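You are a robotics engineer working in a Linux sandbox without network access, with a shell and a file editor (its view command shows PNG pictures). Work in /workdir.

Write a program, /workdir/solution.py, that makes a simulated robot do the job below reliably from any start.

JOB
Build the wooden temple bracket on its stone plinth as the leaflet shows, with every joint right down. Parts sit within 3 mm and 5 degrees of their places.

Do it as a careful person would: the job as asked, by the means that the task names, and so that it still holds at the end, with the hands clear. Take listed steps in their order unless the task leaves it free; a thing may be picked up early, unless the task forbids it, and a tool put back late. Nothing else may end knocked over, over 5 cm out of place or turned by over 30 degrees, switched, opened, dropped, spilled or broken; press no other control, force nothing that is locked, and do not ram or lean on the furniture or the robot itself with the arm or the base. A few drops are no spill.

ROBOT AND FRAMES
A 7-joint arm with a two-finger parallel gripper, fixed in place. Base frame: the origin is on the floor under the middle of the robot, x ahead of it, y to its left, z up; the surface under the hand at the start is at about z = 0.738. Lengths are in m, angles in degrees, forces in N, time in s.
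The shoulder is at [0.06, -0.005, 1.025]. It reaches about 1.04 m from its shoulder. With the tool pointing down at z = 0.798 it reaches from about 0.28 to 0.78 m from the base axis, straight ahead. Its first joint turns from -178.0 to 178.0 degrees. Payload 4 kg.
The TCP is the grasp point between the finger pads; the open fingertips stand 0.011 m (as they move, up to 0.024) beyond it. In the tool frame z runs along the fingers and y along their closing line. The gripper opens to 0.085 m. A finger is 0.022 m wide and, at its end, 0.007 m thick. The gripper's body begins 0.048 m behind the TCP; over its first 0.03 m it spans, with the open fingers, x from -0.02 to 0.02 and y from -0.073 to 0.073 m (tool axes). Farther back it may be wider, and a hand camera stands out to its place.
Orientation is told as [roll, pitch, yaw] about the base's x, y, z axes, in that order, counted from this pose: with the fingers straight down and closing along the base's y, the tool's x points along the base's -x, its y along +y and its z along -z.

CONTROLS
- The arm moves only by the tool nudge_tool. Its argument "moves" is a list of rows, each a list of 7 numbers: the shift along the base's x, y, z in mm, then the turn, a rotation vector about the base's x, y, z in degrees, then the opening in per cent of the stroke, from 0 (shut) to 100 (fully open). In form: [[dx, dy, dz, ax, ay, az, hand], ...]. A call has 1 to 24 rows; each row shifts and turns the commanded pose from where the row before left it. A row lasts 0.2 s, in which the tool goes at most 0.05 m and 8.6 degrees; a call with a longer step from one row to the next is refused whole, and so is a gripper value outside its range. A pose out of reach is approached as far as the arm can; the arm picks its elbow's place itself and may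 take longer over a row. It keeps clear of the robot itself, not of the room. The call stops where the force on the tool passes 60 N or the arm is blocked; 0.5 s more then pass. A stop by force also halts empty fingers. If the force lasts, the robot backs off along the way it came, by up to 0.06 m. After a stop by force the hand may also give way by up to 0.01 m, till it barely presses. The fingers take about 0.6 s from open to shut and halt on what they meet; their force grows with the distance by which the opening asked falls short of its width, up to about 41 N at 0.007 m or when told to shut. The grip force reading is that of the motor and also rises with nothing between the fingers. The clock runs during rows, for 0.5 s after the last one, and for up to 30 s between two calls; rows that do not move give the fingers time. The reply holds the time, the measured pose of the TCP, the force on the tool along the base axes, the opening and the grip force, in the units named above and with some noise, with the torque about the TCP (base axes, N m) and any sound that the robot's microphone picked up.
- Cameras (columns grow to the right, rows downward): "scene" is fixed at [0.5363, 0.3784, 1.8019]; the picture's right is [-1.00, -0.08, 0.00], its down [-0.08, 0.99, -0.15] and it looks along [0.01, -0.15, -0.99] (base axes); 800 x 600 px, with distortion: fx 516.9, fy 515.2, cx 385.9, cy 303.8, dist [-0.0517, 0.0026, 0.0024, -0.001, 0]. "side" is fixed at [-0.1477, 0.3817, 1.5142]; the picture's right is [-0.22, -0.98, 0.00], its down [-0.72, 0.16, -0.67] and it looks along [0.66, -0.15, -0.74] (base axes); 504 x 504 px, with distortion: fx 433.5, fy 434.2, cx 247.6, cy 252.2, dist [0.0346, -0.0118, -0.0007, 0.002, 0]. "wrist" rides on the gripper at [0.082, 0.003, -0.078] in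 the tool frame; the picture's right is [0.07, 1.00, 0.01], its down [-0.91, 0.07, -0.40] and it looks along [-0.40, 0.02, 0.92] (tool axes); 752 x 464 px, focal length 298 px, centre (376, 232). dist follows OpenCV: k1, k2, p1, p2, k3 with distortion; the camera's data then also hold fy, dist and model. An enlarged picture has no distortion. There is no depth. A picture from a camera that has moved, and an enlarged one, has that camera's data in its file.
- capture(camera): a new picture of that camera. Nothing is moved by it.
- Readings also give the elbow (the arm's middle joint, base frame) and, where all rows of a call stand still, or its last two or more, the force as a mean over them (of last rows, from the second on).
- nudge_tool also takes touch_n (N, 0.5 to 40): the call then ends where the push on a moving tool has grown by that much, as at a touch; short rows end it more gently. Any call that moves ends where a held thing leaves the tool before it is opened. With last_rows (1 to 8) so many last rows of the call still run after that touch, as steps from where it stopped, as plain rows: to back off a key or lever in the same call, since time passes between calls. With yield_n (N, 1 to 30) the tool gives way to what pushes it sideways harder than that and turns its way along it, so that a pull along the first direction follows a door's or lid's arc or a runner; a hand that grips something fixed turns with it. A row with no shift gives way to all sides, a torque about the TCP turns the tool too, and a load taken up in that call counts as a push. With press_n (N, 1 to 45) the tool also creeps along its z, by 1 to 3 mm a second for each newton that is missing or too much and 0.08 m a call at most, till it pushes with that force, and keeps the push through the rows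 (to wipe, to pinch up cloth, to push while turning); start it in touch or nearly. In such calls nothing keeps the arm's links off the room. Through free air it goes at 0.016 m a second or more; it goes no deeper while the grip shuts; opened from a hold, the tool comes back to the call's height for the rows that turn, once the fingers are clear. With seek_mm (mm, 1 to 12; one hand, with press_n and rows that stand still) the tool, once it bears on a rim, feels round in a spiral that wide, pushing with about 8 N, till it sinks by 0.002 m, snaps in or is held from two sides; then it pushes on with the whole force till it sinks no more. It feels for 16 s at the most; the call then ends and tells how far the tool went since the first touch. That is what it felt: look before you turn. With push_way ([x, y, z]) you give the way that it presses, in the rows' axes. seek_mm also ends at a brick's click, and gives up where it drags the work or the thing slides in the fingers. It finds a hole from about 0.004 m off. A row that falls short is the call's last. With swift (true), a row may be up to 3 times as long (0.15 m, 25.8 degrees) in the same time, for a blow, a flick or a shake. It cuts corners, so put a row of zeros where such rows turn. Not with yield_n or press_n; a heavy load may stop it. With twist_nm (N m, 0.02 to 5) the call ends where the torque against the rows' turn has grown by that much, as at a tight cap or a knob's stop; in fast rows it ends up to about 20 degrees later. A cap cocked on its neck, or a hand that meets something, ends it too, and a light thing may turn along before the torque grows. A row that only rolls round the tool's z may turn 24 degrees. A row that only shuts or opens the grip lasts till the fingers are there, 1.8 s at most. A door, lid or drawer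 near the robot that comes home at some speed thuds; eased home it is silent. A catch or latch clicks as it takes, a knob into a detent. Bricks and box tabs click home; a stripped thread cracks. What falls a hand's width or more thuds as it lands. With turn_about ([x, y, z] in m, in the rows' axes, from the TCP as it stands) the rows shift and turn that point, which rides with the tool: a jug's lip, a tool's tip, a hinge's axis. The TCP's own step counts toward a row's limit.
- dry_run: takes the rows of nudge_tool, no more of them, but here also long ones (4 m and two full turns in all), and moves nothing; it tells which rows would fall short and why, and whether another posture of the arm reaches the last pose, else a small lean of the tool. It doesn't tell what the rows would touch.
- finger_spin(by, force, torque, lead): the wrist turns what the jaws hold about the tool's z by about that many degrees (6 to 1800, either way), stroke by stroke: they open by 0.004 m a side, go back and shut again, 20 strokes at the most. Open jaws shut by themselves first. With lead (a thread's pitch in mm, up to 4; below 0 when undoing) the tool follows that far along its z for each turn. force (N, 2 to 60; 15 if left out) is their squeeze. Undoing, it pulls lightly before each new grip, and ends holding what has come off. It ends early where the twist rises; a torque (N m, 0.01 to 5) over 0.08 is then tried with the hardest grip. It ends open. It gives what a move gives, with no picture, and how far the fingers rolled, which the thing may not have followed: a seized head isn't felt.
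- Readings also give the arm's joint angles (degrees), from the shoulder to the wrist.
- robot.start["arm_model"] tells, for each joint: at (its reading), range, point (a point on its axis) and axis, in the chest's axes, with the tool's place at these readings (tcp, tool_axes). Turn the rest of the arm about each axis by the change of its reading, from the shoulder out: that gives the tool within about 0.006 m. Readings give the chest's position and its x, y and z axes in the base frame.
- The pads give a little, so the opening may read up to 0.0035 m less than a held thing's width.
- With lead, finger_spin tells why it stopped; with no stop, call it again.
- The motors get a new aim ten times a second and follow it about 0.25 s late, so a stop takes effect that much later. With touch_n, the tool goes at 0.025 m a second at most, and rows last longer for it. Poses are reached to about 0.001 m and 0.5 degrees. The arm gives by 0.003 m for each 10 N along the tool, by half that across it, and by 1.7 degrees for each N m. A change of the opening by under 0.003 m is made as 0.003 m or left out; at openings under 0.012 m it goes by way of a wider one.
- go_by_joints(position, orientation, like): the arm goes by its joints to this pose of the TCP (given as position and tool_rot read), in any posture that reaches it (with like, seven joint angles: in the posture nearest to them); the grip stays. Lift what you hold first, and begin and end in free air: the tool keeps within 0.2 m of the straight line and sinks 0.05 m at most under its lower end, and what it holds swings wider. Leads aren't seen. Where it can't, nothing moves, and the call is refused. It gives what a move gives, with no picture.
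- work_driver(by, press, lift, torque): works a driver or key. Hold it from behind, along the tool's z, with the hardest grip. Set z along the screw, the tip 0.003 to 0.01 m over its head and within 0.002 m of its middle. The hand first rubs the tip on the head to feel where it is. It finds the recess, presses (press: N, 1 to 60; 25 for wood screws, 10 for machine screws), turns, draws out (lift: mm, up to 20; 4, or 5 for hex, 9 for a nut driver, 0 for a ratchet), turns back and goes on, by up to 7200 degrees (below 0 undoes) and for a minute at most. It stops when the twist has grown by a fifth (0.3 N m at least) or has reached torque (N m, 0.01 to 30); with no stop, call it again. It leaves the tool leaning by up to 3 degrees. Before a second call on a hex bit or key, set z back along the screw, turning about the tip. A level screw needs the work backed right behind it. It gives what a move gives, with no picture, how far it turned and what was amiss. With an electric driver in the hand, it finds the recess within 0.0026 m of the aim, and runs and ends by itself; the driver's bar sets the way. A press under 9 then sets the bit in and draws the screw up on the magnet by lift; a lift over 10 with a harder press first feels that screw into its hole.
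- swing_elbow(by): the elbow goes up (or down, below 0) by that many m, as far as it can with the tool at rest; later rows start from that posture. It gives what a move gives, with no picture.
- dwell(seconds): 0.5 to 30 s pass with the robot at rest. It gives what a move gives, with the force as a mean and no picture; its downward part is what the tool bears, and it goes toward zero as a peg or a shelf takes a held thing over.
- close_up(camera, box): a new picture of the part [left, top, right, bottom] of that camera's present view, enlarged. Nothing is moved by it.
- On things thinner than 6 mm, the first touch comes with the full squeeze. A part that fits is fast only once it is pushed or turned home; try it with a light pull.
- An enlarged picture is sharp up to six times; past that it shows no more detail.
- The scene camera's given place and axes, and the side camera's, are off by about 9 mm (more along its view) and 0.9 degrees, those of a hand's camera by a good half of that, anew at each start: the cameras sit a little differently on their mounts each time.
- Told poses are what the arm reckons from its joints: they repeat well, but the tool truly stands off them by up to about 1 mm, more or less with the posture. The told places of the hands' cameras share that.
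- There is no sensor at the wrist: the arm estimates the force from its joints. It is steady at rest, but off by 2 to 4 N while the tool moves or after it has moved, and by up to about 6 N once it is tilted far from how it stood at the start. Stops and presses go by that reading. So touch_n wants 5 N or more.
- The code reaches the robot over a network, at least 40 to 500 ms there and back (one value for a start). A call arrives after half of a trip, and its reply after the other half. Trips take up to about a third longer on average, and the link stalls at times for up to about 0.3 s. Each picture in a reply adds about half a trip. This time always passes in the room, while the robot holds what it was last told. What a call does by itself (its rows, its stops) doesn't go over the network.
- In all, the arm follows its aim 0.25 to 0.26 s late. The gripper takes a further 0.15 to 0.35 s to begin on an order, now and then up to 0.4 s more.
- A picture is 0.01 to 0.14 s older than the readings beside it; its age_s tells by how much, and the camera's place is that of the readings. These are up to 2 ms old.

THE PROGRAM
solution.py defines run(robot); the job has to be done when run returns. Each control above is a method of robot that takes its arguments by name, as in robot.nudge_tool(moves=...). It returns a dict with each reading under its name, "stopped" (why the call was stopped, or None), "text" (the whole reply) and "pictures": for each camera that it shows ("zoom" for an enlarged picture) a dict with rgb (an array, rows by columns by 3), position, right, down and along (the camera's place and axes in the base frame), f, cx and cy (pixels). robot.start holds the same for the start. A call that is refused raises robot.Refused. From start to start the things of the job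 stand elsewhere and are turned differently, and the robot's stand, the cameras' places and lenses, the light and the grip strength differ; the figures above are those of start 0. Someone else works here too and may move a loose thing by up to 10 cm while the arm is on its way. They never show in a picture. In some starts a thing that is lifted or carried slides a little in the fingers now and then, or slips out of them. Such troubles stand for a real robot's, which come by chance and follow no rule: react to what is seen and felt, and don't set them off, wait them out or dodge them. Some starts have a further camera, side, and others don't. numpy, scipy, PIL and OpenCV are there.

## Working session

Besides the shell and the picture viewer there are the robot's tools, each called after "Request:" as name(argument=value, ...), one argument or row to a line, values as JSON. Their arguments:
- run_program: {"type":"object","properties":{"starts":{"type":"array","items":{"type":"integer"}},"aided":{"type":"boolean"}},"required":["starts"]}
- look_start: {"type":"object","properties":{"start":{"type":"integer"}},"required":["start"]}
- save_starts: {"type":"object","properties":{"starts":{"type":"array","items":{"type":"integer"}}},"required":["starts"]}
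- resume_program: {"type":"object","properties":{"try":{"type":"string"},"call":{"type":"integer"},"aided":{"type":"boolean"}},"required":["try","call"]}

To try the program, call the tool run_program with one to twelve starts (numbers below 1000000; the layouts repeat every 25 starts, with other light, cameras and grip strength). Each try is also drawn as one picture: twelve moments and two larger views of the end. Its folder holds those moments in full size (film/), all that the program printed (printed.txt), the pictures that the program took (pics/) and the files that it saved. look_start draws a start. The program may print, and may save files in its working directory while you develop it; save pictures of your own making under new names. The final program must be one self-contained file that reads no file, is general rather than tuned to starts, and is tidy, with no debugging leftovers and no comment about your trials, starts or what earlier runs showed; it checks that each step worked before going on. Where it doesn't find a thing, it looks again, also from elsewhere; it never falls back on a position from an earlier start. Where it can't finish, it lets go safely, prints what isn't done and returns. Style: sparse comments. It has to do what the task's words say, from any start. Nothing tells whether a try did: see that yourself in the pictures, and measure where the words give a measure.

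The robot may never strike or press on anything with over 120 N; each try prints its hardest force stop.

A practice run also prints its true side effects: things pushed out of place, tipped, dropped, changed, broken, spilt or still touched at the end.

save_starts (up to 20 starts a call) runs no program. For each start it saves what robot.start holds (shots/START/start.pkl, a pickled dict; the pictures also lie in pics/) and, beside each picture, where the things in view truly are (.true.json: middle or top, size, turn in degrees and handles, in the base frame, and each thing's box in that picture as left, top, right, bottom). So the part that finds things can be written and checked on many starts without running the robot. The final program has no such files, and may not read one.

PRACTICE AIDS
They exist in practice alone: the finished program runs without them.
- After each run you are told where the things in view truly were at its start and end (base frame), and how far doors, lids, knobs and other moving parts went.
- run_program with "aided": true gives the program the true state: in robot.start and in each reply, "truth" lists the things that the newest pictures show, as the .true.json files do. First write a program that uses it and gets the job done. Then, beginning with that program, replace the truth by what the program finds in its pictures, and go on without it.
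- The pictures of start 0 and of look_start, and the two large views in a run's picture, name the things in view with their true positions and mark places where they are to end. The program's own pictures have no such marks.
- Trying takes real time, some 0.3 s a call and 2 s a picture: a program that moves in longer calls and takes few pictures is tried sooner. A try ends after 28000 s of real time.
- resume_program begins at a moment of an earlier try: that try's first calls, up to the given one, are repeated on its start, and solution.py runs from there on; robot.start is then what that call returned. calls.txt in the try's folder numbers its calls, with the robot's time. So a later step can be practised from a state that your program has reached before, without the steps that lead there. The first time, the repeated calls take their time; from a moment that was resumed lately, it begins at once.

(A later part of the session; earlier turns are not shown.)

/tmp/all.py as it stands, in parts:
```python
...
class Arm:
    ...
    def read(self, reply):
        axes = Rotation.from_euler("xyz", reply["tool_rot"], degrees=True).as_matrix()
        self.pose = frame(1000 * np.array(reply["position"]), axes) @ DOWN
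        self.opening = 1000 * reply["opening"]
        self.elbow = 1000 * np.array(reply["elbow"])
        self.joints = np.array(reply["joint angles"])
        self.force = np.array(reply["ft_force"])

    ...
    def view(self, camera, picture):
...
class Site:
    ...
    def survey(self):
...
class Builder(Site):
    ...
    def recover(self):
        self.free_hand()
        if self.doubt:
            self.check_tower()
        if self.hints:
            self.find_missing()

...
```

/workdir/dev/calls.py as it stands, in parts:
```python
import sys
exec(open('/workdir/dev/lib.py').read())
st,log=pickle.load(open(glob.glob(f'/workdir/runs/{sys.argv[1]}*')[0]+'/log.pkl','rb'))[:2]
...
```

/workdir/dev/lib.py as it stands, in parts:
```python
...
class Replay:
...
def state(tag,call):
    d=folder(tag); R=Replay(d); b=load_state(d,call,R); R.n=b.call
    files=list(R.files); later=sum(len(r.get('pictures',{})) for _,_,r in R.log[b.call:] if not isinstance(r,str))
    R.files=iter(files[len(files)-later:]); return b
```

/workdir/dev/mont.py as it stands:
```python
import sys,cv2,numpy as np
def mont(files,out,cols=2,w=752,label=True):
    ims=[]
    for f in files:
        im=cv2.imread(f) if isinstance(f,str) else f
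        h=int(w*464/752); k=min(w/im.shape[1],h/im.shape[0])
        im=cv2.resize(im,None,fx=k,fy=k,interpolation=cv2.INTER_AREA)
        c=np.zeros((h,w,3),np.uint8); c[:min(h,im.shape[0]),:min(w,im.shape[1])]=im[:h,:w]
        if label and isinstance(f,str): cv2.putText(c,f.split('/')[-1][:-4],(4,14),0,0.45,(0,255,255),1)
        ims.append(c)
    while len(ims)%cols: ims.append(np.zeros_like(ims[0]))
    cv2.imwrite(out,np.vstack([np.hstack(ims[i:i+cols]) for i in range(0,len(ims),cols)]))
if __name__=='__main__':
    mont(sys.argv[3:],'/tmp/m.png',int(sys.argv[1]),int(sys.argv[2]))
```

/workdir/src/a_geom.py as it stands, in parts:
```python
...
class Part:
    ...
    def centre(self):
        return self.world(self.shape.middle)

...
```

Request:
run_program(
  starts=[0,8,1,2,4,6],
)

```text
start 0: the program ran to its end; ended at 812 s after 336 calls; force stops 0; side effects: none; picture: runs/021_start0/film.png
truly, at the start (base frame, m): stone plinth middle [0.566, 0.321, 0.762], turned 59.0 degrees; round column middle [0.723, 0.187, 0.768], turned 159.0 degrees; large cross block middle [0.667, 0.106, 0.753], turned 108.0 degrees; short blue arm middle [0.286, 0.387, 0.753], turned 133.0 degrees; short green arm middle [0.442, 0.225, 0.753], turned 170.0 degrees; grooved block middle [0.76, -0.074, 0.748], turned -116.0 degrees; grooved block middle [0.892, 0.253, 0.748], turned -167.0 degrees; grooved block middle [0.534, 0.147, 0.748], turned 135.0 degrees; grooved block middle [0.643, 0.009, 0.748], turned -23.0 degrees; small cross block middle [0.599, 0.155, 0.748], turned -57.0 degrees; long blue arm middle [0.289, 0.572, 0.753], turned -122.0 degrees; long green arm middle [0.417, 0.468, 0.753], turned 47.0 degrees; grooved block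 middle [0.75, 0.141, 0.748], turned 61.0 degrees; grooved block middle [0.756, 0.035, 0.748], turned -84.0 degrees; grooved block middle [0.875, 0.128, 0.748], turned -107.0 degrees; grooved block middle [0.716, 0.249, 0.748], turned 153.0 degrees
truly, at the end (base frame, m): stone plinth middle [0.566, 0.321, 0.762], turned 59.0 degrees; round column middle [0.566, 0.322, 0.801], turned -121.0 degrees; large cross block middle [0.566, 0.322, 0.836], turned 59.0 degrees; short blue arm middle [0.566, 0.322, 0.854], turned -121.0 degrees; short green arm middle [0.566, 0.322, 0.854], turned 149.0 degrees; grooved block middle [0.76, -0.074, 0.748], turned -116.0 degrees; grooved block middle [0.892, 0.253, 0.748], turned -167.0 degrees; grooved block middle [0.544, 0.286, 0.872], turned -121.0 degrees; grooved block middle [0.643, 0.009, 0.748], turned -23.0 degrees; small cross block middle [0.566, 0.321, 0.872], turned -122.0 degrees; long blue arm middle [0.289, 0.572, 0.753], turned -122.0 degrees; long green arm middle [0.417, 0.468, 0.753], turned 47.0 degrees; grooved block middle [0.832, 0.178, 0.748], turned 63.0 degrees; grooved block middle [0.756, 0.035, 0.748], turned -84.0 degrees; grooved block middle [0.875, 0.128, 0.748], turned -107.0 degrees; grooved block middle [0.587, 0.357, 0.872], turned -121.0 degrees
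202  grooved block the grooved block is not where it was
 None, cv2.INTER_LINEAR, borderMode=cv2.BORDER_REPLICATE)
cv2.error: OpenCV(4.12.0) /io/opencv/modules/imgproc/src/imgwarp.cpp:1703: error: (-215:Assertion failed) !_map1.empty() in function 'remap'

start 8: the program ran to its end; ended at 1465 s after 697 calls; force stops 0; side effects: none; picture: runs/021_start8/film.png
truly, at the start (base frame, m): stone plinth middle [0.571, 0.159, 0.762], turned -176.0 degrees; round column middle [0.685, 0.15, 0.769], turned -138.0 degrees; large cross block middle [0.709, -0.087, 0.753], turned -26.0 degrees; short blue arm middle [0.452, 0.474, 0.753], turned 81.0 degrees; short green arm middle [0.458, 0.332, 0.753], turned -106.0 degrees; grooved block middle [0.516, 0.004, 0.747], turned 57.0 degrees; grooved block middle [0.552, -0.157, 0.747], turned 27.0 degrees; grooved block middle [0.412, -0.252, 0.747], turned 128.0 degrees; grooved block middle [0.661, -0.193, 0.747], turned -51.0 degrees; small cross block middle [0.432, 0.047, 0.747], turned 23.0 degrees; long blue arm middle [0.657, 0.458, 0.753], turned -14.0 degrees; long green arm middle [0.691, 0.311, 0.753], turned -13.0 degrees; grooved block middle [0.627, -0.078, 0.747], turned -47.0 degrees; grooved block middle [0.643, 0.014, 0.747], turned -159.0 degrees; grooved block middle [0.562, 0.046, 0.747], turned -107.0 degrees; grooved block middle [0.444, 0.231, 0.747], turned -136.0 degrees
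truly, at the end (base frame, m): stone plinth middle [0.571, 0.159, 0.762], turned -176.0 degrees; round column middle [0.571, 0.159, 0.805], turned 94.0 degrees; large cross block middle [0.571, 0.159, 0.843], turned 4.0 degrees; short blue arm middle [0.571, 0.159, 0.862], turned 4.0 degrees; short green arm middle [0.571, 0.159, 0.862], turned -86.0 degrees; grooved block middle [0.568, 0.204, 0.881], turned 94.0 degrees; grooved block middle [0.657, 0.165, 0.919], turned -86.0 degrees; grooved block middle [0.564, 0.245, 0.919], turned 3.0 degrees; grooved block middle [0.578, 0.073, 0.919], turned -177.0 degrees; small cross block middle [0.571, 0.159, 0.881], turned -86.0 degrees; long blue arm middle [0.571, 0.159, 0.899], turned 4.0 degrees; long green arm middle [0.571, 0.159, 0.899], turned 94.0 degrees; grooved block middle [0.485, 0.153, 0.919], turned 94.0 degrees; grooved block middle [0.574, 0.115, 0.882], turned -86.0 degrees; grooved block middle [0.527, 0.156, 0.882], turned -176.0 degrees; grooved block middle [0.616, 0.162, 0.882], turned 4.0 degrees
131  short blue arm the hand was stopped on its way
230  short blue arm the short blue arm did not come up
697 END 0

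start 1: the program ran to its end; ended at 685 s after 464 calls; force stops 0; side effects: none; picture: runs/021_start1/film.png
truly, at the start (base frame, m): stone plinth middle [0.581, 0.052, 0.758], turned -119.0 degrees; round column middle [0.686, -0.039, 0.765], turned 119.0 degrees; large cross block middle [0.387, -0.221, 0.749], turned -133.0 degrees; short blue arm middle [0.424, 0.153, 0.749], turned 112.0 degrees; short green arm middle [0.453, 0.269, 0.749], turned 110.0 degrees; grooved block middle [0.513, -0.097, 0.744], turned 104.0 degrees; grooved block middle [0.422, -0.323, 0.744], turned 147.0 degrees; grooved block middle [0.575, -0.11, 0.744], turned -149.0 degrees; grooved block middle [0.706, 0.012, 0.744], turned 41.0 degrees; small cross block middle [0.381, -0.072, 0.744], turned 36.0 degrees; long blue arm middle [0.608, 0.182, 0.749], turned -5.0 degrees; long green arm middle [0.589, 0.262, 0.749], turned -12.0 degrees; grooved block middle [0.618, -0.268, 0.744], turned 119.0 degrees; grooved block middle [0.712, 0.102, 0.744], turned -156.0 degrees; grooved block middle [0.621, -0.153, 0.744], turned -67.0 degrees; grooved block middle [0.53, -0.2, 0.744], turned -39.0 degrees
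truly, at the end (base frame, m): stone plinth middle [0.581, 0.052, 0.758], turned -119.0 degrees; round column middle [0.582, 0.051, 0.799], turned -29.0 degrees; large cross block middle [0.582, 0.051, 0.834], turned -29.0 degrees; short blue arm middle [0.581, 0.051, 0.852], turned -119.0 degrees; short green arm middle [0.581, 0.051, 0.852], turned 151.0 degrees; grooved block middle [0.544, 0.072, 0.87], turned 151.0 degrees; grooved block middle [0.511, 0.09, 0.906], turned -119.0 degrees; grooved block middle [0.618, 0.03, 0.87], turned -29.0 degrees; grooved block middle [0.561, 0.014, 0.87], turned -119.0 degrees; small cross block middle [0.581, 0.051, 0.87], turned -119.0 degrees; long blue arm middle [0.581, 0.051, 0.887], turned 61.0 degrees; long green arm middle [0.581, 0.051, 0.887], turned -29.0 degrees; grooved block middle [0.652, 0.012, 0.906], turned 61.0 degrees; grooved block middle [0.602, 0.088, 0.87], turned -118.0 degrees; grooved block middle [0.542, -0.02, 0.906], turned 151.0 degrees; grooved block middle [0.621, 0.122, 0.906], turned 151.0 degrees
249  long green arm the long green arm can't be seated as it is held
322  grooved block the grooved block is not where it was
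464 END 0

start 2: the program ran to its end; ended at 762 s after 477 calls; force stops 0; side effects: none; picture: runs/021_start2/film.png
truly, at the start (base frame, m): stone plinth middle [0.512, 0.416, 0.757], turned -89.0 degrees; round column middle [0.622, 0.288, 0.764], turned -147.0 degrees; large cross block middle [0.447, 0.215, 0.748], turned 112.0 degrees; short blue arm middle [0.368, 0.294, 0.748], turned -49.0 degrees; short green arm middle [0.172, 0.475, 0.748], turned 0.0 degrees; grooved block middle [0.263, 0.393, 0.743], turned 48.0 degrees; grooved block middle [0.798, 0.152, 0.743], turned -163.0 degrees; grooved block middle [0.697, 0.384, 0.743], turned -60.0 degrees; grooved block middle [0.692, 0.322, 0.743], turned 93.0 degrees; small cross block middle [0.652, 0.201, 0.743], turned 117.0 degrees; long blue arm middle [0.372, 0.529, 0.748], turned -131.0 degrees; long green arm middle [0.356, 0.61, 0.748], turned 53.0 degrees; grooved block middle [0.696, 0.063, 0.743], turned -175.0 degrees; grooved block middle [0.742, 0.109, 0.743], turned 93.0 degrees; grooved block middle [0.524, 0.158, 0.743], turned -176.0 degrees; grooved block middle [0.633, 0.353, 0.743], turned -97.0 degrees
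truly, at the end (base frame, m): stone plinth middle [0.512, 0.416, 0.757], turned -89.0 degrees; round column middle [0.513, 0.417, 0.797], turned 91.0 degrees; large cross block middle [0.513, 0.417, 0.832], turned 91.0 degrees; short blue arm middle [0.513, 0.417, 0.849], turned 91.0 degrees; short green arm middle [0.513, 0.417, 0.849], turned -180.0 degrees; grooved block middle [0.472, 0.417, 0.868], turned -180.0 degrees; grooved block middle [0.592, 0.417, 0.903], turned -89.0 degrees; grooved block middle [0.513, 0.459, 0.868], turned -89.0 degrees; grooved block middle [0.555, 0.417, 0.868], turned 0.0 degrees; small cross block middle [0.513, 0.417, 0.868], turned 1.0 degrees; long blue arm middle [0.513, 0.417, 0.884], turned -89.0 degrees; long green arm middle [0.513, 0.417, 0.884], turned 0.0 degrees; grooved block middle [0.433, 0.416, 0.903], turned -90.0 degrees; grooved block middle [0.512, 0.497, 0.903], turned -179.0 degrees; grooved block middle [0.514, 0.336, 0.903], turned -180.0 degrees; grooved block middle [0.514, 0.376, 0.868], turned -90.0 degrees
 89  large cross block the large cross block is not where it was
155  short green arm the short green arm can't be seated as it is held
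171  short green arm the short green arm can't be seated as it is held
477 END 0

start 4: the program ran to its end; ended at 8525 s after 2350 calls; force stops 0; side effects: none; picture: runs/021_start4/film.png
truly, at the start (base frame, m): stone plinth middle [0.516, 0.271, 0.764], turned -161.0 degrees; round column middle [0.62, 0.417, 0.771], turned -22.0 degrees; large cross block middle [0.69, 0.15, 0.755], turned -64.0 degrees; short blue arm middle [0.208, 0.548, 0.755], turned -56.0 degrees; short green arm middle [0.309, 0.431, 0.755], turned -40.0 degrees; grooved block middle [0.779, 0.345, 0.749], turned -92.0 degrees; grooved block middle [0.368, 0.356, 0.749], turned 104.0 degrees; grooved block middle [0.67, 0.039, 0.749], turned 175.0 degrees; grooved block middle [0.627, 0.106, 0.749], turned 110.0 degrees; small cross block middle [0.494, 0.381, 0.749], turned 103.0 degrees; long blue arm middle [0.524, 0.498, 0.755], turned -133.0 degrees; long green arm middle [0.435, 0.485, 0.755], turned 49.0 degrees; grooved block middle [0.617, 0.311, 0.749], turned -171.0 degrees; grooved block middle [0.811, 0.079, 0.749], turned -161.0 degrees; grooved block middle [0.699, 0.418, 0.749], turned -154.0 degrees; grooved block middle [0.763, 0.225, 0.749], turned 86.0 degrees
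truly, at the end (base frame, m): stone plinth middle [0.516, 0.271, 0.764], turned -161.0 degrees; round column middle [0.598, 0.431, 0.759], turned -147.0 degrees; large cross block middle [0.69, 0.15, 0.755], turned -64.0 degrees; short blue arm middle [0.208, 0.548, 0.755], turned -56.0 degrees; short green arm middle [0.309, 0.431, 0.755], turned -40.0 degrees; grooved block middle [0.779, 0.345, 0.749], turned -92.0 degrees; grooved block middle [0.368, 0.356, 0.749], turned 104.0 degrees; grooved block middle [0.67, 0.039, 0.749], turned 175.0 degrees; grooved block middle [0.627, 0.106, 0.749], turned 110.0 degrees; small cross block middle [0.494, 0.381, 0.749], turned 103.0 degrees; long blue arm middle [0.524, 0.498, 0.755], turned -133.0 degrees; long green arm middle [0.435, 0.485, 0.755], turned 49.0 degrees; grooved block middle [0.617, 0.311, 0.749], turned -171.0 degrees; grooved block middle [0.811, 0.079, 0.749], turned -161.0 degrees; grooved block middle [0.699, 0.418, 0.749], turned -154.0 degrees; grooved block middle [0.763, 0.225, 0.749], turned 86.0 degrees
Not done: column (step 2), large cross block (step 3), short blue arm (step 4), short green arm (step 5), small cross block (step 6), grooved block (step 7), grooved block (step 7), grooved block (step 7), grooved block (step 7), long blue arm (step 8), long green arm (step 9), grooved block (step 10), grooved block (step 10), grooved block (step 10), grooved block (step 10), blue beam (step 11), blue beam (step 11), green beam (step 12), green beam (step 12). The last trouble: no column can be found.
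201  column no column can be found
301  column no column can be found
515  column no column can be found
1845  column no column can be found
2008  column no column can be found
2171  column no column can be found
2350 END 19

start 6: the program ran to its end; ended at 825 s after 474 calls; force stops 0; side effects: none; picture: runs/021_start6/film.png
truly, at the start (base frame, m): stone plinth middle [0.645, 0.318, 0.765], turned -49.0 degrees; round column middle [0.468, 0.193, 0.772], turned -144.0 degrees; large cross block middle [0.56, 0.212, 0.756], turned 75.0 degrees; short blue arm middle [0.322, 0.258, 0.756], turned -33.0 degrees; short green arm middle [0.208, 0.377, 0.756], turned -42.0 degrees; grooved block middle [0.444, 0.312, 0.751], turned 179.0 degrees; grooved block middle [0.732, -0.038, 0.751], turned -3.0 degrees; grooved block middle [0.686, 0.063, 0.751], turned -21.0 degrees; grooved block middle [0.542, 0.082, 0.751], turned 153.0 degrees; small cross block middle [0.496, 0.128, 0.751], turned -71.0 degrees; long blue arm middle [0.386, 0.574, 0.756], turned -140.0 degrees; long green arm middle [0.355, 0.319, 0.756], turned -39.0 degrees; grooved block middle [0.776, -0.064, 0.751], turned -122.0 degrees; grooved block middle [0.728, 0.15, 0.751], turned 133.0 degrees; grooved block middle [0.733, -0.116, 0.751], turned 62.0 degrees; grooved block middle [0.895, 0.239, 0.751], turned 101.0 degrees
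truly, at the end (base frame, m): stone plinth middle [0.645, 0.318, 0.765], turned -49.0 degrees; round column middle [0.645, 0.318, 0.805], turned 131.0 degrees; large cross block middle [0.645, 0.319, 0.841], turned -49.0 degrees; short blue arm middle [0.645, 0.319, 0.859], turned 131.0 degrees; short green arm middle [0.645, 0.319, 0.859], turned 41.0 degrees; grooved block middle [0.618, 0.351, 0.877], turned -49.0 degrees; grooved block middle [0.592, 0.38, 0.913], turned 41.0 degrees; grooved block middle [0.613, 0.291, 0.877], turned 40.0 degrees; grooved block middle [0.677, 0.346, 0.877], turned -140.0 degrees; small cross block middle [0.645, 0.319, 0.877], turned -139.0 degrees; long blue arm middle [0.645, 0.319, 0.894], turned 131.0 degrees; long green arm middle [0.645, 0.319, 0.894], turned 41.0 degrees; grooved block middle [0.706, 0.372, 0.913], turned -49.0 degrees; grooved block middle [0.673, 0.287, 0.877], turned 131.0 degrees; grooved block middle [0.583, 0.266, 0.913], turned 131.0 degrees; grooved block middle [0.698, 0.257, 0.913], turned 40.0 degrees
117  short green arm the short green arm did not come up
474 END 0
```

```bash
cd /workdir/runs; echo; tail -32 021_start0/debug.txt | cut -c1-200; echo ======; grep -v found 021_start4/debug.txt | head -50 | cut -c1-220
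```

```text
    ~~~~~~~~~~~~~~~~~~~~~~~~~^^
  File "solution.py", line 2048, in build
    self.recover()
    ~~~~~~~~~~~~^^
  File "solution.py", line 2015, in recover
    self.find_missing()
    ~~~~~~~~~~~~~~~~~^^
  File "solution.py", line 1573, in find_missing
    self.examine(point)
    ~~~~~~~~~~~~^^^^^^^
  File "solution.py", line 1546, in examine
    self.check_loose(views, centre, 220)
    ~~~~~~~~~~~~~~~~^^^^^^^^^^^^^^^^^^^^
  File "solution.py", line 1475, in check_loose
    settle(views, twin, [p for p in self.parts if p is not part], 4)
    ~~~~~~^^^^^^^^^^^^^^^^^^^^^^^^^^^^^^^^^^^^^^^^^^^^^^^^^^^^^^^^^^
  File "solution.py", line 957, in settle
    search(views, loose(part, 1, 1), [reach, reach, 0, 0, 0, 3 if part.shape.is_bar else 15], 1.4, others)
    ~~~~~~^^^^^^^^^^^^^^^^^^^^^^^^^^^^^^^^^^^^^^^^^^^^^^^^^^^^^^^^^^^^^^^^^^^^^^^^^^^^^^^^^^^^^^^^^^^^^^^^
  File "solution.py", line 595, in search
    traces = trace_all(views, freedom.parts, others, 1.2 * travel + step, stride)
  File "solution.py", line 474, in trace_all
    traces = [Trace(view, part, view.near(part, scenery), reach, stride)
              ~~~~~^^^^^^^^^^^^^^^^^^^^^^^^^^^^^^^^^^^^^^^^^^^^^^^^^^^^^
  File "solution.py", line 435, in __init__
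    colours = np.mean([view.sample(line + k * along[:, None]) for k in (-2, -1, 0, 1, 2)], axis=0)
                       ~~~~~~~~~~~^^^^^^^^^^^^^^^^^^^^^^^^^^^
  File "solution.py", line 401, in sample
    colours = cv2.remap(self.rgb, maps, None, cv2.INTER_LINEAR, borderMode=cv2.BORDER_REPLICATE)
cv2.error: OpenCV(4.12.0) /io/opencv/modules/imgproc/src/imgwarp.cpp:1703: error: (-215:Assertion failed) !_map1.empty() in function 'remap'


======
 41   56   43 plinth 13 0.66 0.67
 61   81   77 calibrated 739.47 1.02 [0.53 0.67 0.76 0.76 0.79 0.81 0.81 0.82 0.85 0.85 0.86 0.86 0.86 0.88 0.88 0.88 0.91 0.95] Counter({'short blue arm': 1})
 61   81   77 plaque [0. 0. 1. 0.]
 66   94   85 examine [209.61 544.69 753.47] (short blue arm)
 74  116   96 examine [516.39 270.68 764.89] (short blue arm)
 88  154  116 follow plinth 0.70 [0. 0. 0.]
 88  154  116   fitted [ 0.28  0.02 -0.  ] (0.59)
 88  154  507 === staging column [620.09 416.99 770.99] 0.00 ([596.39 430.68 758.79] 90.00 7 24.40 45.00 [0. 0. 1.])
 90  189  521 locate column [-0.3   0.02 -0.29] 1.00
 93  195  524 gripped 38.10 38.63 [ 0.9 -0.3 -1.5]
 96  201  530 held [-0.62  0.32 -0.26] [-0.14 -0.09  0.16] (0.99)
100  208  535 examine [596.39 430.68 758.79] (column short blue arm)
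116  244  554 follow plinth 0.70 [0. 0. 0.]
116  244  554   fitted [ 0.24  0.23 -0.  ] (0.59)
123  264  567 recognise 2033 ((0.22 80) (0.18 95) (0.18 89) (0.17 85) (0.16 9) (0.16 9))
123  264  574 recognise 2033 ((0.22 80) (0.20 168) (0.20 155) (0.20 150) (0.19 151) (0.19 74))
130  288  586 recognise 1133 ((0.17 88) (0.16 90) (0.16 8) (0.16 3) (0.15 2) (0.14 91))
130  288  591 recognise 1133 ((0.23 66) (0.23 64) (0.23 65) (0.23 66) (0.20 70) (0.19 155))
136  310  602 examine [471.75 -28.99 753.47] (column short blue arm)
144  333  614 examine [209.84 544.49 753.47] (column short blue arm)
159  374  638 recognise 73250 ((0.15 98) (0.15 89) (0.13 89) (0.12 83) (0.12 86) (0.10 84))
159  374  643 recognise 73250 ((0.15 98) (0.15 89) (0.15 69) (0.14 63) (0.14 58) (0.13 63))
166  399  657 recognise 69785 ((0.18 91) (0.15 87) (0.14 90) (0.14 3) (0.12 98) (0.12 90))
166  399  663 recognise 69785 ((0.18 91) (0.16 155) (0.15 155) (0.15 87) (0.15 158) (0.15 146))
166  399  663 examine [516.39 270.68 764.89] (column short blue arm)
180  442  685 follow plinth 0.71 [0. 0. 0.]
180  442  685   fitted [ 0.21  0.25 -0.  ] (0.61)
187  461  697 recognise 1336 ((0.19 85) (0.19 90) (0.18 99) (0.18 93) (0.17 95) (0.16 95))
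187  461  701 recognise 1336 ((0.21 41) (0.21 156) (0.19 42) (0.19 85) (0.19 67) (0.19 137))
194  485  714 recognise 1284 ((0.16 89) (0.16 88) (0.15 5) (0.15 3) (0.15 4) (0.14 86))
194  485  719 recognise 1284 ((0.23 69) (0.23 66) (0.22 69) (0.20 67) (0.20 67) (0.20 154))
201  509  732 recognise 1689 ((0.19 94) (0.18 84) (0.18 5) (0.18 85) (0.16 82) (0.16 8))
201  509  736 recognise 1689 ((0.23 169) (0.22 168) (0.22 169) (0.22 73) (0.21 111) (0.21 111))
201  509  736 examine [516.39 270.68 764.89] (column short blue arm)
215  552  758 follow plinth 0.70 [0. 0. 0.]
215  552  758   fitted [0.13 0.21 0.  ] (0.59)
222  572  769 recognise 1227 ((0.19 104) (0.18 89) (0.17 98) (0.17 97) (0.15 95) (0.15 91))
222  572  773 recognise 1227 ((0.22 41) (0.20 135) (0.20 155) (0.19 71) (0.19 104) (0.18 156))
229  595  786 recognise 1325 ((0.17 76) (0.17 83) (0.17 85) (0.17 5) (0.15 5) (0.15 91))
229  595  791 recognise 1325 ((0.25 65) (0.25 67) (0.24 67) (0.23 66) (0.23 68) (0.22 58))
236  620  806 recognise 1811 ((0.19 94) (0.19 85) (0.19 94) (0.17 2) (0.17 82) (0.16 84))
236  620  810 recognise 1811 ((0.24 169) (0.23 169) (0.23 169) (0.22 169) (0.21 19) (0.21 72))
242  641  821 examine [472.03 -30.48 753.47] (column short blue arm)
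250  662  832 examine [593.12 439.87 753.47] (column short blue arm)
265  700  853 follow plinth 0.70 [0. 0. 0.]
265  700  853   fitted [0.11 0.32 0.  ] (0.61)
272  719  865 recognise 1957 ((0.19 90) (0.19 95) (0.18 82) (0.18 8) (0.17 9) (0.17 82))
272  719  869 recognise 1957 ((0.24 74) (0.23 151) (0.21 161) (0.20 160) (0.20 166) (0.20 45))
279  743  883 recognise 1346 ((0.18 91) (0.18 9) (0.17 103) (0.17 104) (0.17 94) (0.16 94))
279  743  886 recognise 1346 ((0.20 111) (0.19 171) (0.19 165) (0.19 137) (0.19 165) (0.19 118))
```

```bash
cd /workdir/runs/021_start4; ls pics | head -90 | tr '\n' ' '; grep found debug.txt | head -30; python ../../dev/mont.py 2 752 pics/000_scene.png v123_recognise.jpg v123_recognise1.jpg v123_recognise2.jpg v159_recognise.jpg v159_recognise1.jpg
```

```text
000_scene.json 000_scene.png 000_side.json 000_side.png 000_wrist.json 000_wrist.png 005_wrist.json 005_wrist.png 007_wrist.json 007_wrist.png 009_wrist.json 009_wrist.png 012_wrist.json 012_wrist.png 014_wrist.json 014_wrist.png 016_wrist.json 016_wrist.png 018_wrist.json 018_wrist.png 021_wrist.json 021_wrist.png 023_wrist.json 023_wrist.png 025_wrist.json 025_wrist.png 027_wrist.json 027_wrist.png 031_wrist.json 031_wrist.png 033_wrist.json 033_wrist.png 036_wrist.json 036_wrist.png 038_wrist.json 038_wrist.png 041_wrist.json 041_wrist.png 043_wrist.json 043_wrist.png 046_wrist.json 046_wrist.png 048_wrist.json 048_wrist.png 052_scene.json 052_scene.png 054_scene.json 054_scene.png 055_zoom.json 055_zoom.png 056_zoom.json 056_zoom.png 057_zoom.json 057_zoom.png 058_zoom.json 058_zoom.png 059_zoom.json 059_zoom.png 060_zoom.json 060_zoom.png 061_zoom.json 061_zoom.png 062_zoom.json 062_zoom.png 063_zoom.json 063_zoom.png 064_zoom.json 064_zoom.png 068_scene.json 068_scene.png 069_zoom.json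 069_zoom.png 070_zoom.json 070_zoom.png 073_scene.json 073_scene.png 077_scene.json 077_scene.png 081_zoom.json 081_zoom.png 084_zoom.json 084_zoom.png 088_zoom.json 088_zoom.png 090_zoom.json 090_zoom.png 093_zoom.json 093_zoom.png 097_zoom.json 097_zoom.png  56   68   64 found green beam [300.33 677.68 749.35] 0.95
 56   68   64 found green beam [339.96 658.2  749.35] 0.95
 56   68   64 found long green arm [432.91 483.1  754.41] 0.94
 56   68   64 found column [618.7  419.65 770.6 ] 0.92
 56   68   64 found grooved block [676.85  41.15 749.35] 0.92
 56   68   64 found short green arm [307.5  425.49 754.41] 0.92
 56   68   64 found small cross block [493.23 380.22 749.35] 0.91
 56   68   64 found blue beam [436.98 561.25 749.35] 0.91
 56   68   64 found blue beam [358.9  589.71 749.35] 0.91
 56   68   64 found grooved block [817.78  84.15 749.35] 0.90
 56   68   64 found grooved block [618.77 312.8  749.35] 0.90
 56   68   64 found long blue arm [521.6  498.36 754.41] 0.89
 56   68   64 found grooved block [632.56 107.01 749.35] 0.89
 56   68   64 found grooved block [780.3  351.33 749.35] 0.87
 56   68   64 found grooved block [767.13 230.18 749.35] 0.87
 56   68   64 found grooved block [368.59 351.91 749.35] 0.85
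 56   68   64 found grooved block [698.38 422.35 749.35] 0.83
 56   68   64 found large cross block [694.8  153.12 754.41] 0.82
201  509  736 TROUBLE column no column can be found
301  811  935 TROUBLE column no column can be found
515 1597 1555 TROUBLE column no column can be found
691 2282 2119 TROUBLE column no column can be found
839 2827 2548 TROUBLE column no column can be found
1002 3459 3083 TROUBLE column no column can be found
1221 4291 3759 TROUBLE column no column can be found
1370 4852 4204 TROUBLE column no column can be found
1519 5390 4596 TROUBLE column no column can be found
1682 5999 5065 TROUBLE column no column can be found
1845 6606 5535 TROUBLE column no column can be found
2008 7225 6025 TROUBLE column no column can be found
```

View /tmp/m.png

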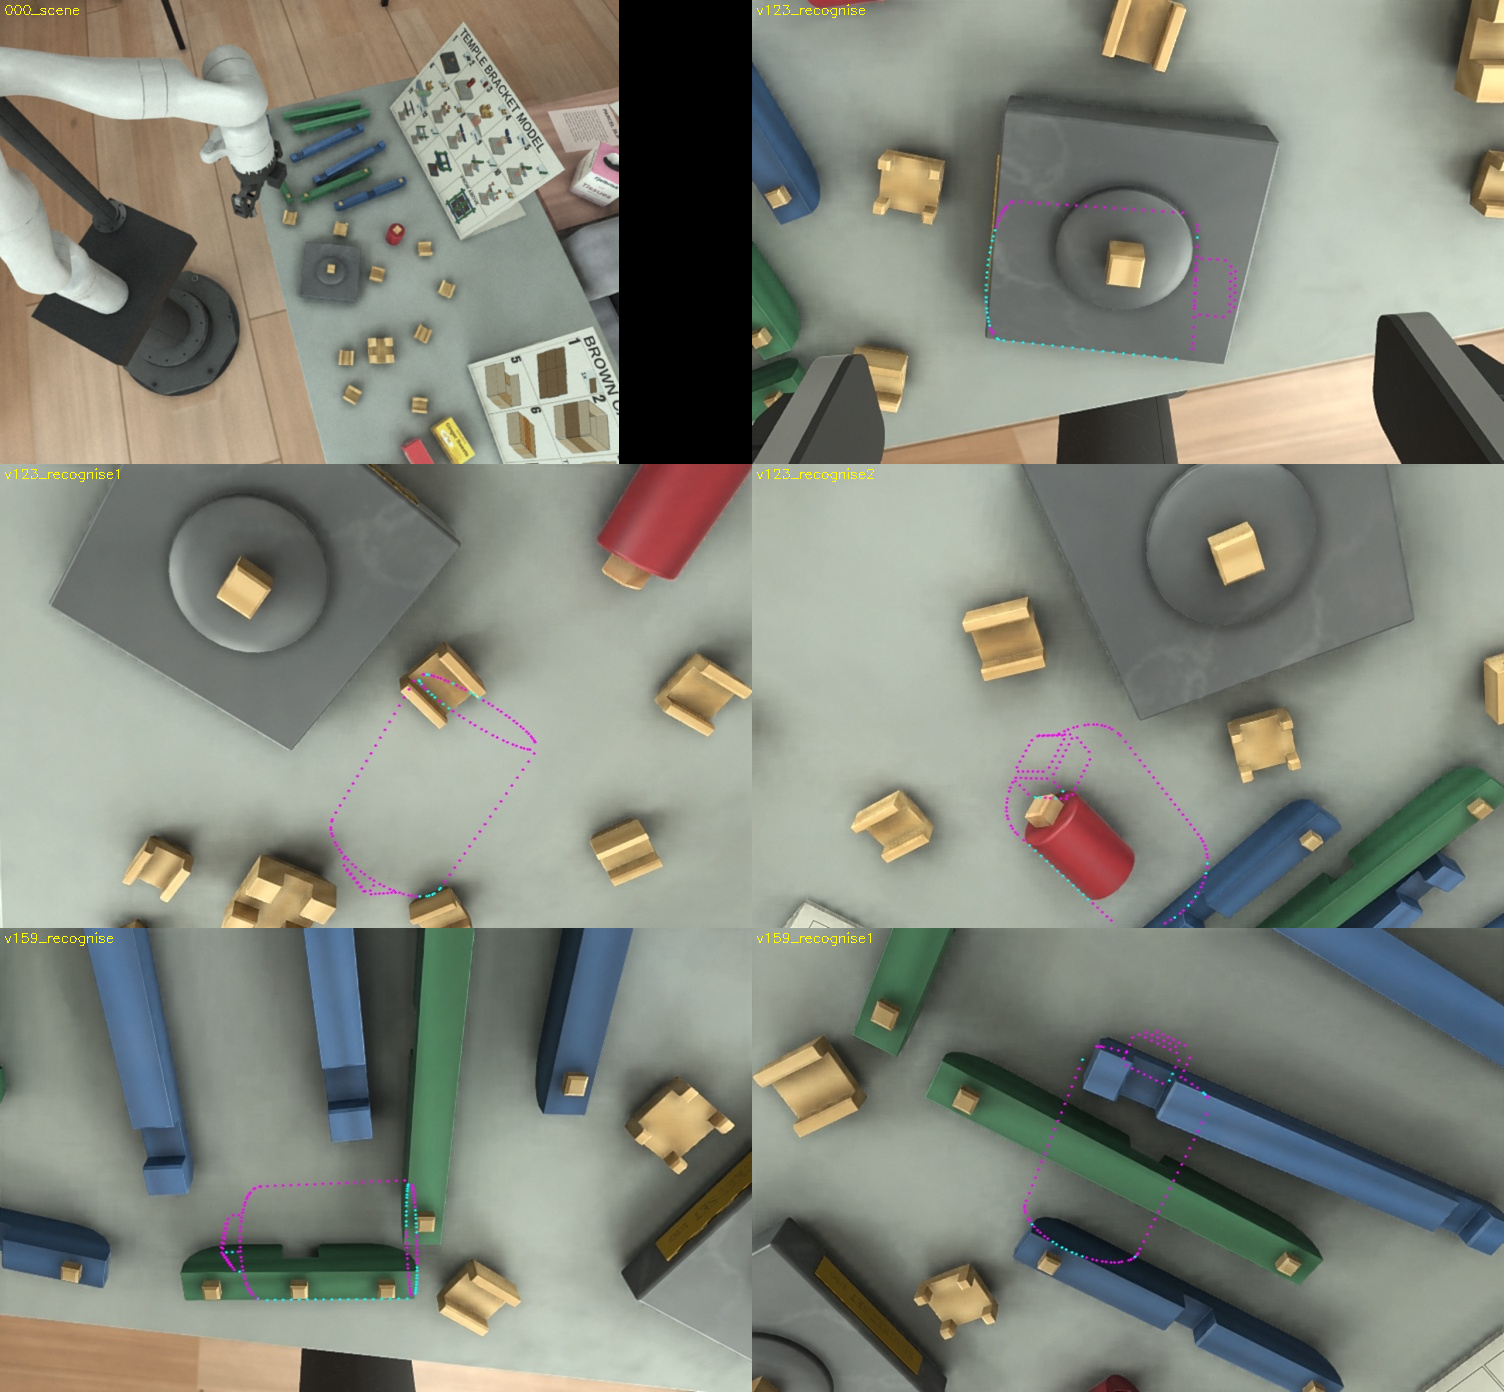

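```bash
cd /workdir; grep -n -B8 -A3 CRASH runs/021_start0/debug.txt | cut -c1-200; cat > /tmp/t.py <<'E'
exec(open('/workdir/dev/lib.py').read())
b=state('21:0',210)
print(b.call)
def DEBUG(tag,*a,**k): print(b.arm.robot.n,tag,*a)
try: b.recover()
except Exception as e:
    import traceback; tb=sys.exc_info()[2]
    while tb.tb_next and tb.tb_frame.f_code.co_name!='__init__': tb=tb.tb_next
    L=tb.tb_frame.f_locals; t=L['self']; print(repr(e)[:100]); print(t.count,t.pixel,t.half,L['part'].kind,L['part'].pose,L['view'].pose,L['view'].f,L['line'].shape)
E
python /tmp/t.py
```

```text
156-326  780  710 !! out of reach, approached as far as the arm can: row 13 (row 13: the arm would meet the robot's body; short by 0.003 m and 8.0 degrees)
157-327  781  711 !! out of reach, approached as far as the arm can: row 1 (row 1: the arm would meet the robot's body; short by 0.003 m and 3.0 degrees)
158-328  781  713 recognise 39458 ((0.32 90) (0.32 90) (0.31 90) (0.29 91) (0.26 91) (0.23 7))
159-328  781  730 recognise 39458 ((0.34 94) (0.33 90) (0.33 89) (0.32 90) (0.32 90) (0.31 90))
160-328  781  730 examine [566.19 321.23 762.48] (grooved block)
161-329  799  738 !! out of reach, approached as far as the arm can: row 1 (row 1: the arm would meet the robot's body; short by 0.0 m and 5.0 degrees)
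162-333  808  742 !! out of reach, approached as far as the arm can: row 2 (row 2: joint 4 at its end (1 is at the shoulder); short by 0.006 m and 3.0 degrees)
163-335  812  744 !! out of reach, approached as far as the arm can: row 12 (row 12: joint 6 at its end (1 is at the shoulder); short by 0.007 m and 3.0 degrees)
164:336  812  745 CRASH Traceback (most recent call last):
165-  File "solution.py", line 2148, in run
166-    _run(_spy)
167-    ~~~~^^^^^^
202
202 examine [750.87 141.4  747.92] ['grooved block']
217 recognise 3657 [(0.36427481693886554, 78), (np.float64(0.3303039107556316), 60), (np.float64(0.29505360939335873), 74), (np.float64(0.2793686133692507), 57), (0.27099301696309874, 110), (np.float64(0.2699547835325923), 58)]
217 recognise 3657 [(np.float64(0.4612968853928442), 123), (np.float64(0.43321692869461437), 123), (np.float64(0.3831926523301315), 51), (np.float64(0.3812263929577048), 49), (np.float64(0.38096423307075716), 123), (np.float64(0.37236177677786625), 123)]
224 recognise 23608 [(np.float64(0.24397364086203277), 166), (0.23171099654831123, 64), (np.float64(0.23093126034934297), 165), (0.21498100407958531, 64), (0.1846356983693376, 64), (0.17454877839315108, 177)]
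224 recognise 23608 [(np.float64(0.25735500278613177), 160), (0.24736244608063357, 50), (np.float64(0.24397364086203277), 166), (0.23927426605519753, 50), (0.23171099654831123, 64), (np.float64(0.23093126034934297), 165)]
231 recognise 1325 [(np.float64(0.3570443664631941), 97), (np.float64(0.3522820692840139), 98), (np.float64(0.3056119511252977), 61), (np.float64(0.2567785373511405), 83), (np.float64(0.25480032538341973), 165), (np.float64(0.2434653664626286), 6)]
231 recognise 1325 [(np.float64(0.3620738004970823), 87), (np.float64(0.3570443664631941), 97), (np.float64(0.3522820692840139), 98), (np.float64(0.34246072554107354), 98), (np.float64(0.33525643907066927), 97), (np.float64(0.3314370481023614), 86)]
237 examine [381.55 139.08 752.21] ['grooved block']
251 recognise 76922 [(0.208005125741127, 90), (0.1992945619457296, 90), (0.174155805780977, 90), (0.17372318513198257, 90), (0.17048174047045103, 90), (0.16743402156727383, 90)]
251 recognise 76922 [(0.2582795587552879, 114), (0.2520163034162951, 126), (0.22592699543560527, 90), (0.22223002347000415, 108), (0.2207129937849188, 90), (0.2203847580646638, 87)]
258 recognise 10389 [(np.float64(0.2187924426094177), 71), (0.15859782954581253, 70), (0.1274934240952518, 17), (np.float64(0.12069537880888606), 64), (0.11091170180770235, 69), (0.10952454787197402, 74)]
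258 recognise 10389 [(0.2768678124548858, 125), (0.27472069384650916, 124), (np.float64(0.24775224236781673), 71), (np.float64(0.24492640826374237), 125), (np.float64(0.24372144940959653), 125), (0.22891450907386574, 124)]
265 recognise 9987 [(0.2585704592531076, 95), (0.2289936865195834, 90), (np.float64(0.2199785978484873), 89), (0.21376965161016784, 90), (0.20503419163111533, 90), (0.19672856759671045, 81)]
265 recognise 9987 [(0.3044452329891259, 103), (0.2691590119351487, 85), (0.2585704592531076, 95), (0.25849142681950715, 95), (np.float64(0.25034290419572), 125), (np.float64(0.24663687478810883), 97)]
265 examine [833.72 177.12 752.21] ['grooved block']
282 recognise 13463 [(0.24167033548288108, 64), (np.float64(0.19235127639308183), 78), (np.float64(0.19144289308928458), 104), (np.float64(0.1843726441138905), 95), (np.float64(0.18331624257412693), 82), (np.float64(0.17927898217029675), 65)]
282 recognise 13463 [(0.27461627526703064, 118), (0.25600463414259245, 121), (0.24167033548288108, 64), (np.float64(0.22351151010893527), 119), (0.2189093607126957, 47), (np.float64(0.20932705482942204), 92)]
291 recognise 16917 [(np.float64(0.17152872973476427), 78), (np.float64(0.1515291646858441), 93), (np.float64(0.1434267783790797), 64), (np.float64(0.1409026982089911), 163), (np.float64(0.13807519496859472), 84), (np.float64(0.13361174129370312), 97)]
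291 recognise 16917 [(np.float64(0.21242469748056492), 135), (np.float64(0.19057672720599036), 65), (np.float64(0.18166931321095908), 85), (np.float64(0.1761323061018281), 104), (np.float64(0.1735289680965643), 110), (np.float64(0.17152872973476427), 78)]
299 recognise 12748 [(np.float64(0.18093045061972574), 96), (np.float64(0.1784049987492624), 86), (np.float64(0.15806993693924334), 76), (np.float64(0.1481786302287993), 94), (np.float64(0.14207353244965001), 89), (np.float64(0.14076372399262488), 76)]
299 recognise 12748 [(np.float64(0.18527261080754762), 88), (np.float64(0.1836346590906482), 86), (np.float64(0.18113564679442554), 101), (np.float64(0.18093045061972574), 96), (np.float64(0.1784049987492624), 86), (np.float64(0.1782107315322262), 87)]
299 examine [101.79 275.77 752.21] ['grooved block']
313 recognise 21556 [(np.float64(0.2624583689247658), 91), (np.float64(0.21950140367220683), 90), (np.float64(0.19617901135612695), 90), (np.float64(0.19218955694934006), 83), (np.float64(0.1778185651044311), 86), (np.float64(0.17367350789605235), 89)]
313 recognise 21556 [(np.float64(0.2739681437093711), 90), (np.float64(0.2652000029029314), 91), (np.float64(0.2624583689247658), 91), (np.float64(0.22450267405228785), 89), (np.float64(0.21950140367220683), 90), (np.float64(0.207509517839278), 90)]
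321 recognise 33426 [(0.38582148938539834, 64), (0.3783263751443421, 92), (0.2782837241494158, 90), (0.26860819658786583, 4), (0.2664314291915998, 89), (0.26065504560914815, 91)]
321 recognise 33426 [(0.5005135097735023, 37), (0.45007285990875107, 90), (0.44090822113460826, 143), (0.4399095934142498, 141), (0.42668386503723904, 35), (0.39597815112728685, 143)]
328 recognise 39458 [(np.float64(0.3175427718435938), 90), (np.float64(0.31740369367227284), 90), (np.float64(0.3111581297514713), 90), (np.float64(0.2874756678505647), 91), (np.float64(0.26076578818770146), 91), (0.22940966057611645, 7)]
328 recognise 39458 [(np.float64(0.3371011490638579), 94), (np.float64(0.3317590240889721), 90), (np.float64(0.3283387213354269), 89), (np.float64(0.3175427718435938), 90), (np.float64(0.31740369367227284), 90), (np.float64(0.3111581297514713), 90)]
328 examine [566.19 321.23 762.48] ['grooved block']
error("OpenCV(4.12.0) /io/opencv/modules/imgproc/src/imgwarp.cpp:1703: error: (-215:Assertion failed
2 -0.9067498070793443 -12 green beam [[  0.97   0.25  -0.   385.91]
 [ -0.25   0.97  -0.   281.62]
 [ -0.     0.     1.   738.21]
 [  0.     0.     0.     1.  ]] [[  0.89   0.01  -0.45 176.08]
 [ -0.41   0.43  -0.8   95.02]
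 [  0.18   0.9    0.39 862.33]
 [  0.     0.     0.     1.  ]] 298.4 (2, 0, 2)
```

```bash
cd /workdir; cat > /tmp/t2.py <<'E'
exec(open('/workdir/dev/lib.py').read())
R=Replay('021_start4',66); b=Builder(Arm(R))
def DEBUG(tag,*a,**k):
    if tag=='identify': print([(p.kind,p.centre.round(),round(p.quality,2),round(p.evidence)) for p in a[0] if 'blue' in p.kind])
    elif tag!='found': print(R.n,tag,*a)
plans=[]
o=b.look_from_above
def f():
    p=o(); plans.append(p); return p
b.look_from_above=f
try: b.survey()
except End: pass
ims=[]
for p in plans[:2]:
    ims.append(p.view.rgb[...,::-1]); ims.append(np.dstack([p.masks['blue']*255,p.masks['green']*255,p.hidden*120]).astype(np.uint8))
mont(ims,'/tmp/m.png',2,752)
E
python /tmp/t2.py
```

```text
41 plinth 13 0.6598587191560996 0.6653394527058294
[]
[]
[]
[]
[]
[]
[]
[]
[]
[]
[]
[]
[]
[]
[]
[]
[]
[]
[]
[]
[]
[]
[]
[]
[]
[]
[]
[]
[]
[]
[]
[('short blue arm', array([495., 468., 754.]), np.float64(0.28), 215), ('long blue arm', array([522., 498., 754.]), 0.89, 246), ('blue beam', array([517., 494., 749.]), 0.34, 232)]
[('short blue arm', array([428., 547., 754.]), np.float64(0.22), 214), ('long blue arm', array([443., 569., 754.]), np.float64(0.18), 245), ('blue beam', array([437., 561., 749.]), 0.91, 231)]
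[('short blue arm', array([208., 536., 754.]), np.float64(0.54), 207)]
[('short blue arm', array([390., 630., 754.]), np.float64(0.2), 214), ('long blue arm', array([365., 598., 754.]), np.float64(0.17), 243), ('blue beam', array([359., 590., 749.]), 0.91, 230)]
[]
[]
[]
[]
[]
[]
[('short blue arm', array([209., 534., 754.]), np.float64(0.44), 207)]
61 calibrated 739.4718766100617 1.0166024197961732 [0.53 0.67 0.76 0.76 0.79 0.81 0.81 0.82 0.85 0.85 0.86 0.86 0.86 0.88 0.88 0.88 0.91 0.95] Counter({'short blue arm': 1})
61 plaque [0. 0. 1. 0.]
66 examine [209.61 544.69 753.47] ['short blue arm']
```

```bash
cd /workdir; cp /tmp/m.png /tmp/m2.png; cd runs/021_start0; python ../../dev/mont.py 2 752 v217_recognise.jpg v217_recognise1.jpg v217_recognise2.jpg v282_recognise.jpg v282_recognise1.jpg v231_recognise.jpg; grep '!!' debug.txt | cut -c1-200
```

```text
303  704  634 !! out of reach, approached as far as the arm can: row 17 (row 17: the arm would meet the robot's body; short by 0.006 m and 6.0 degrees)
310  720  643 !! out of reach, approached as far as the arm can: row 5 (row 5: the arm would meet the robot's body; short by 0.01 m and 7.0 degrees)
314  748  676 !! out of reach, approached as far as the arm can: row 16 (row 16: the arm would meet the robot's body; short by 0.002 m and 4.0 degrees)
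317  750  678 !! out of reach, approached as far as the arm can: row 2 (row 2: the arm would meet the robot's body; short by 0.01 m and 7.0 degrees)
319  751  679 !! out of reach, approached as far as the arm can: row 1 (row 1: the arm would meet the robot's body; short by 0.0 m and 8.0 degrees)
324  776  708 !! out of reach, approached as far as the arm can: row 3 (row 3: the arm would meet the robot's body; short by 0.005 m and 3.0 degrees)
326  780  710 !! out of reach, approached as far as the arm can: row 13 (row 13: the arm would meet the robot's body; short by 0.003 m and 8.0 degrees)
327  781  711 !! out of reach, approached as far as the arm can: row 1 (row 1: the arm would meet the robot's body; short by 0.003 m and 3.0 degrees)
329  799  738 !! out of reach, approached as far as the arm can: row 1 (row 1: the arm would meet the robot's body; short by 0.0 m and 5.0 degrees)
333  808  742 !! out of reach, approached as far as the arm can: row 2 (row 2: joint 4 at its end (1 is at the shoulder); short by 0.006 m and 3.0 degrees)
335  812  744 !! out of reach, approached as far as the arm can: row 12 (row 12: joint 6 at its end (1 is at the shoulder); short by 0.007 m and 3.0 degrees)
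```

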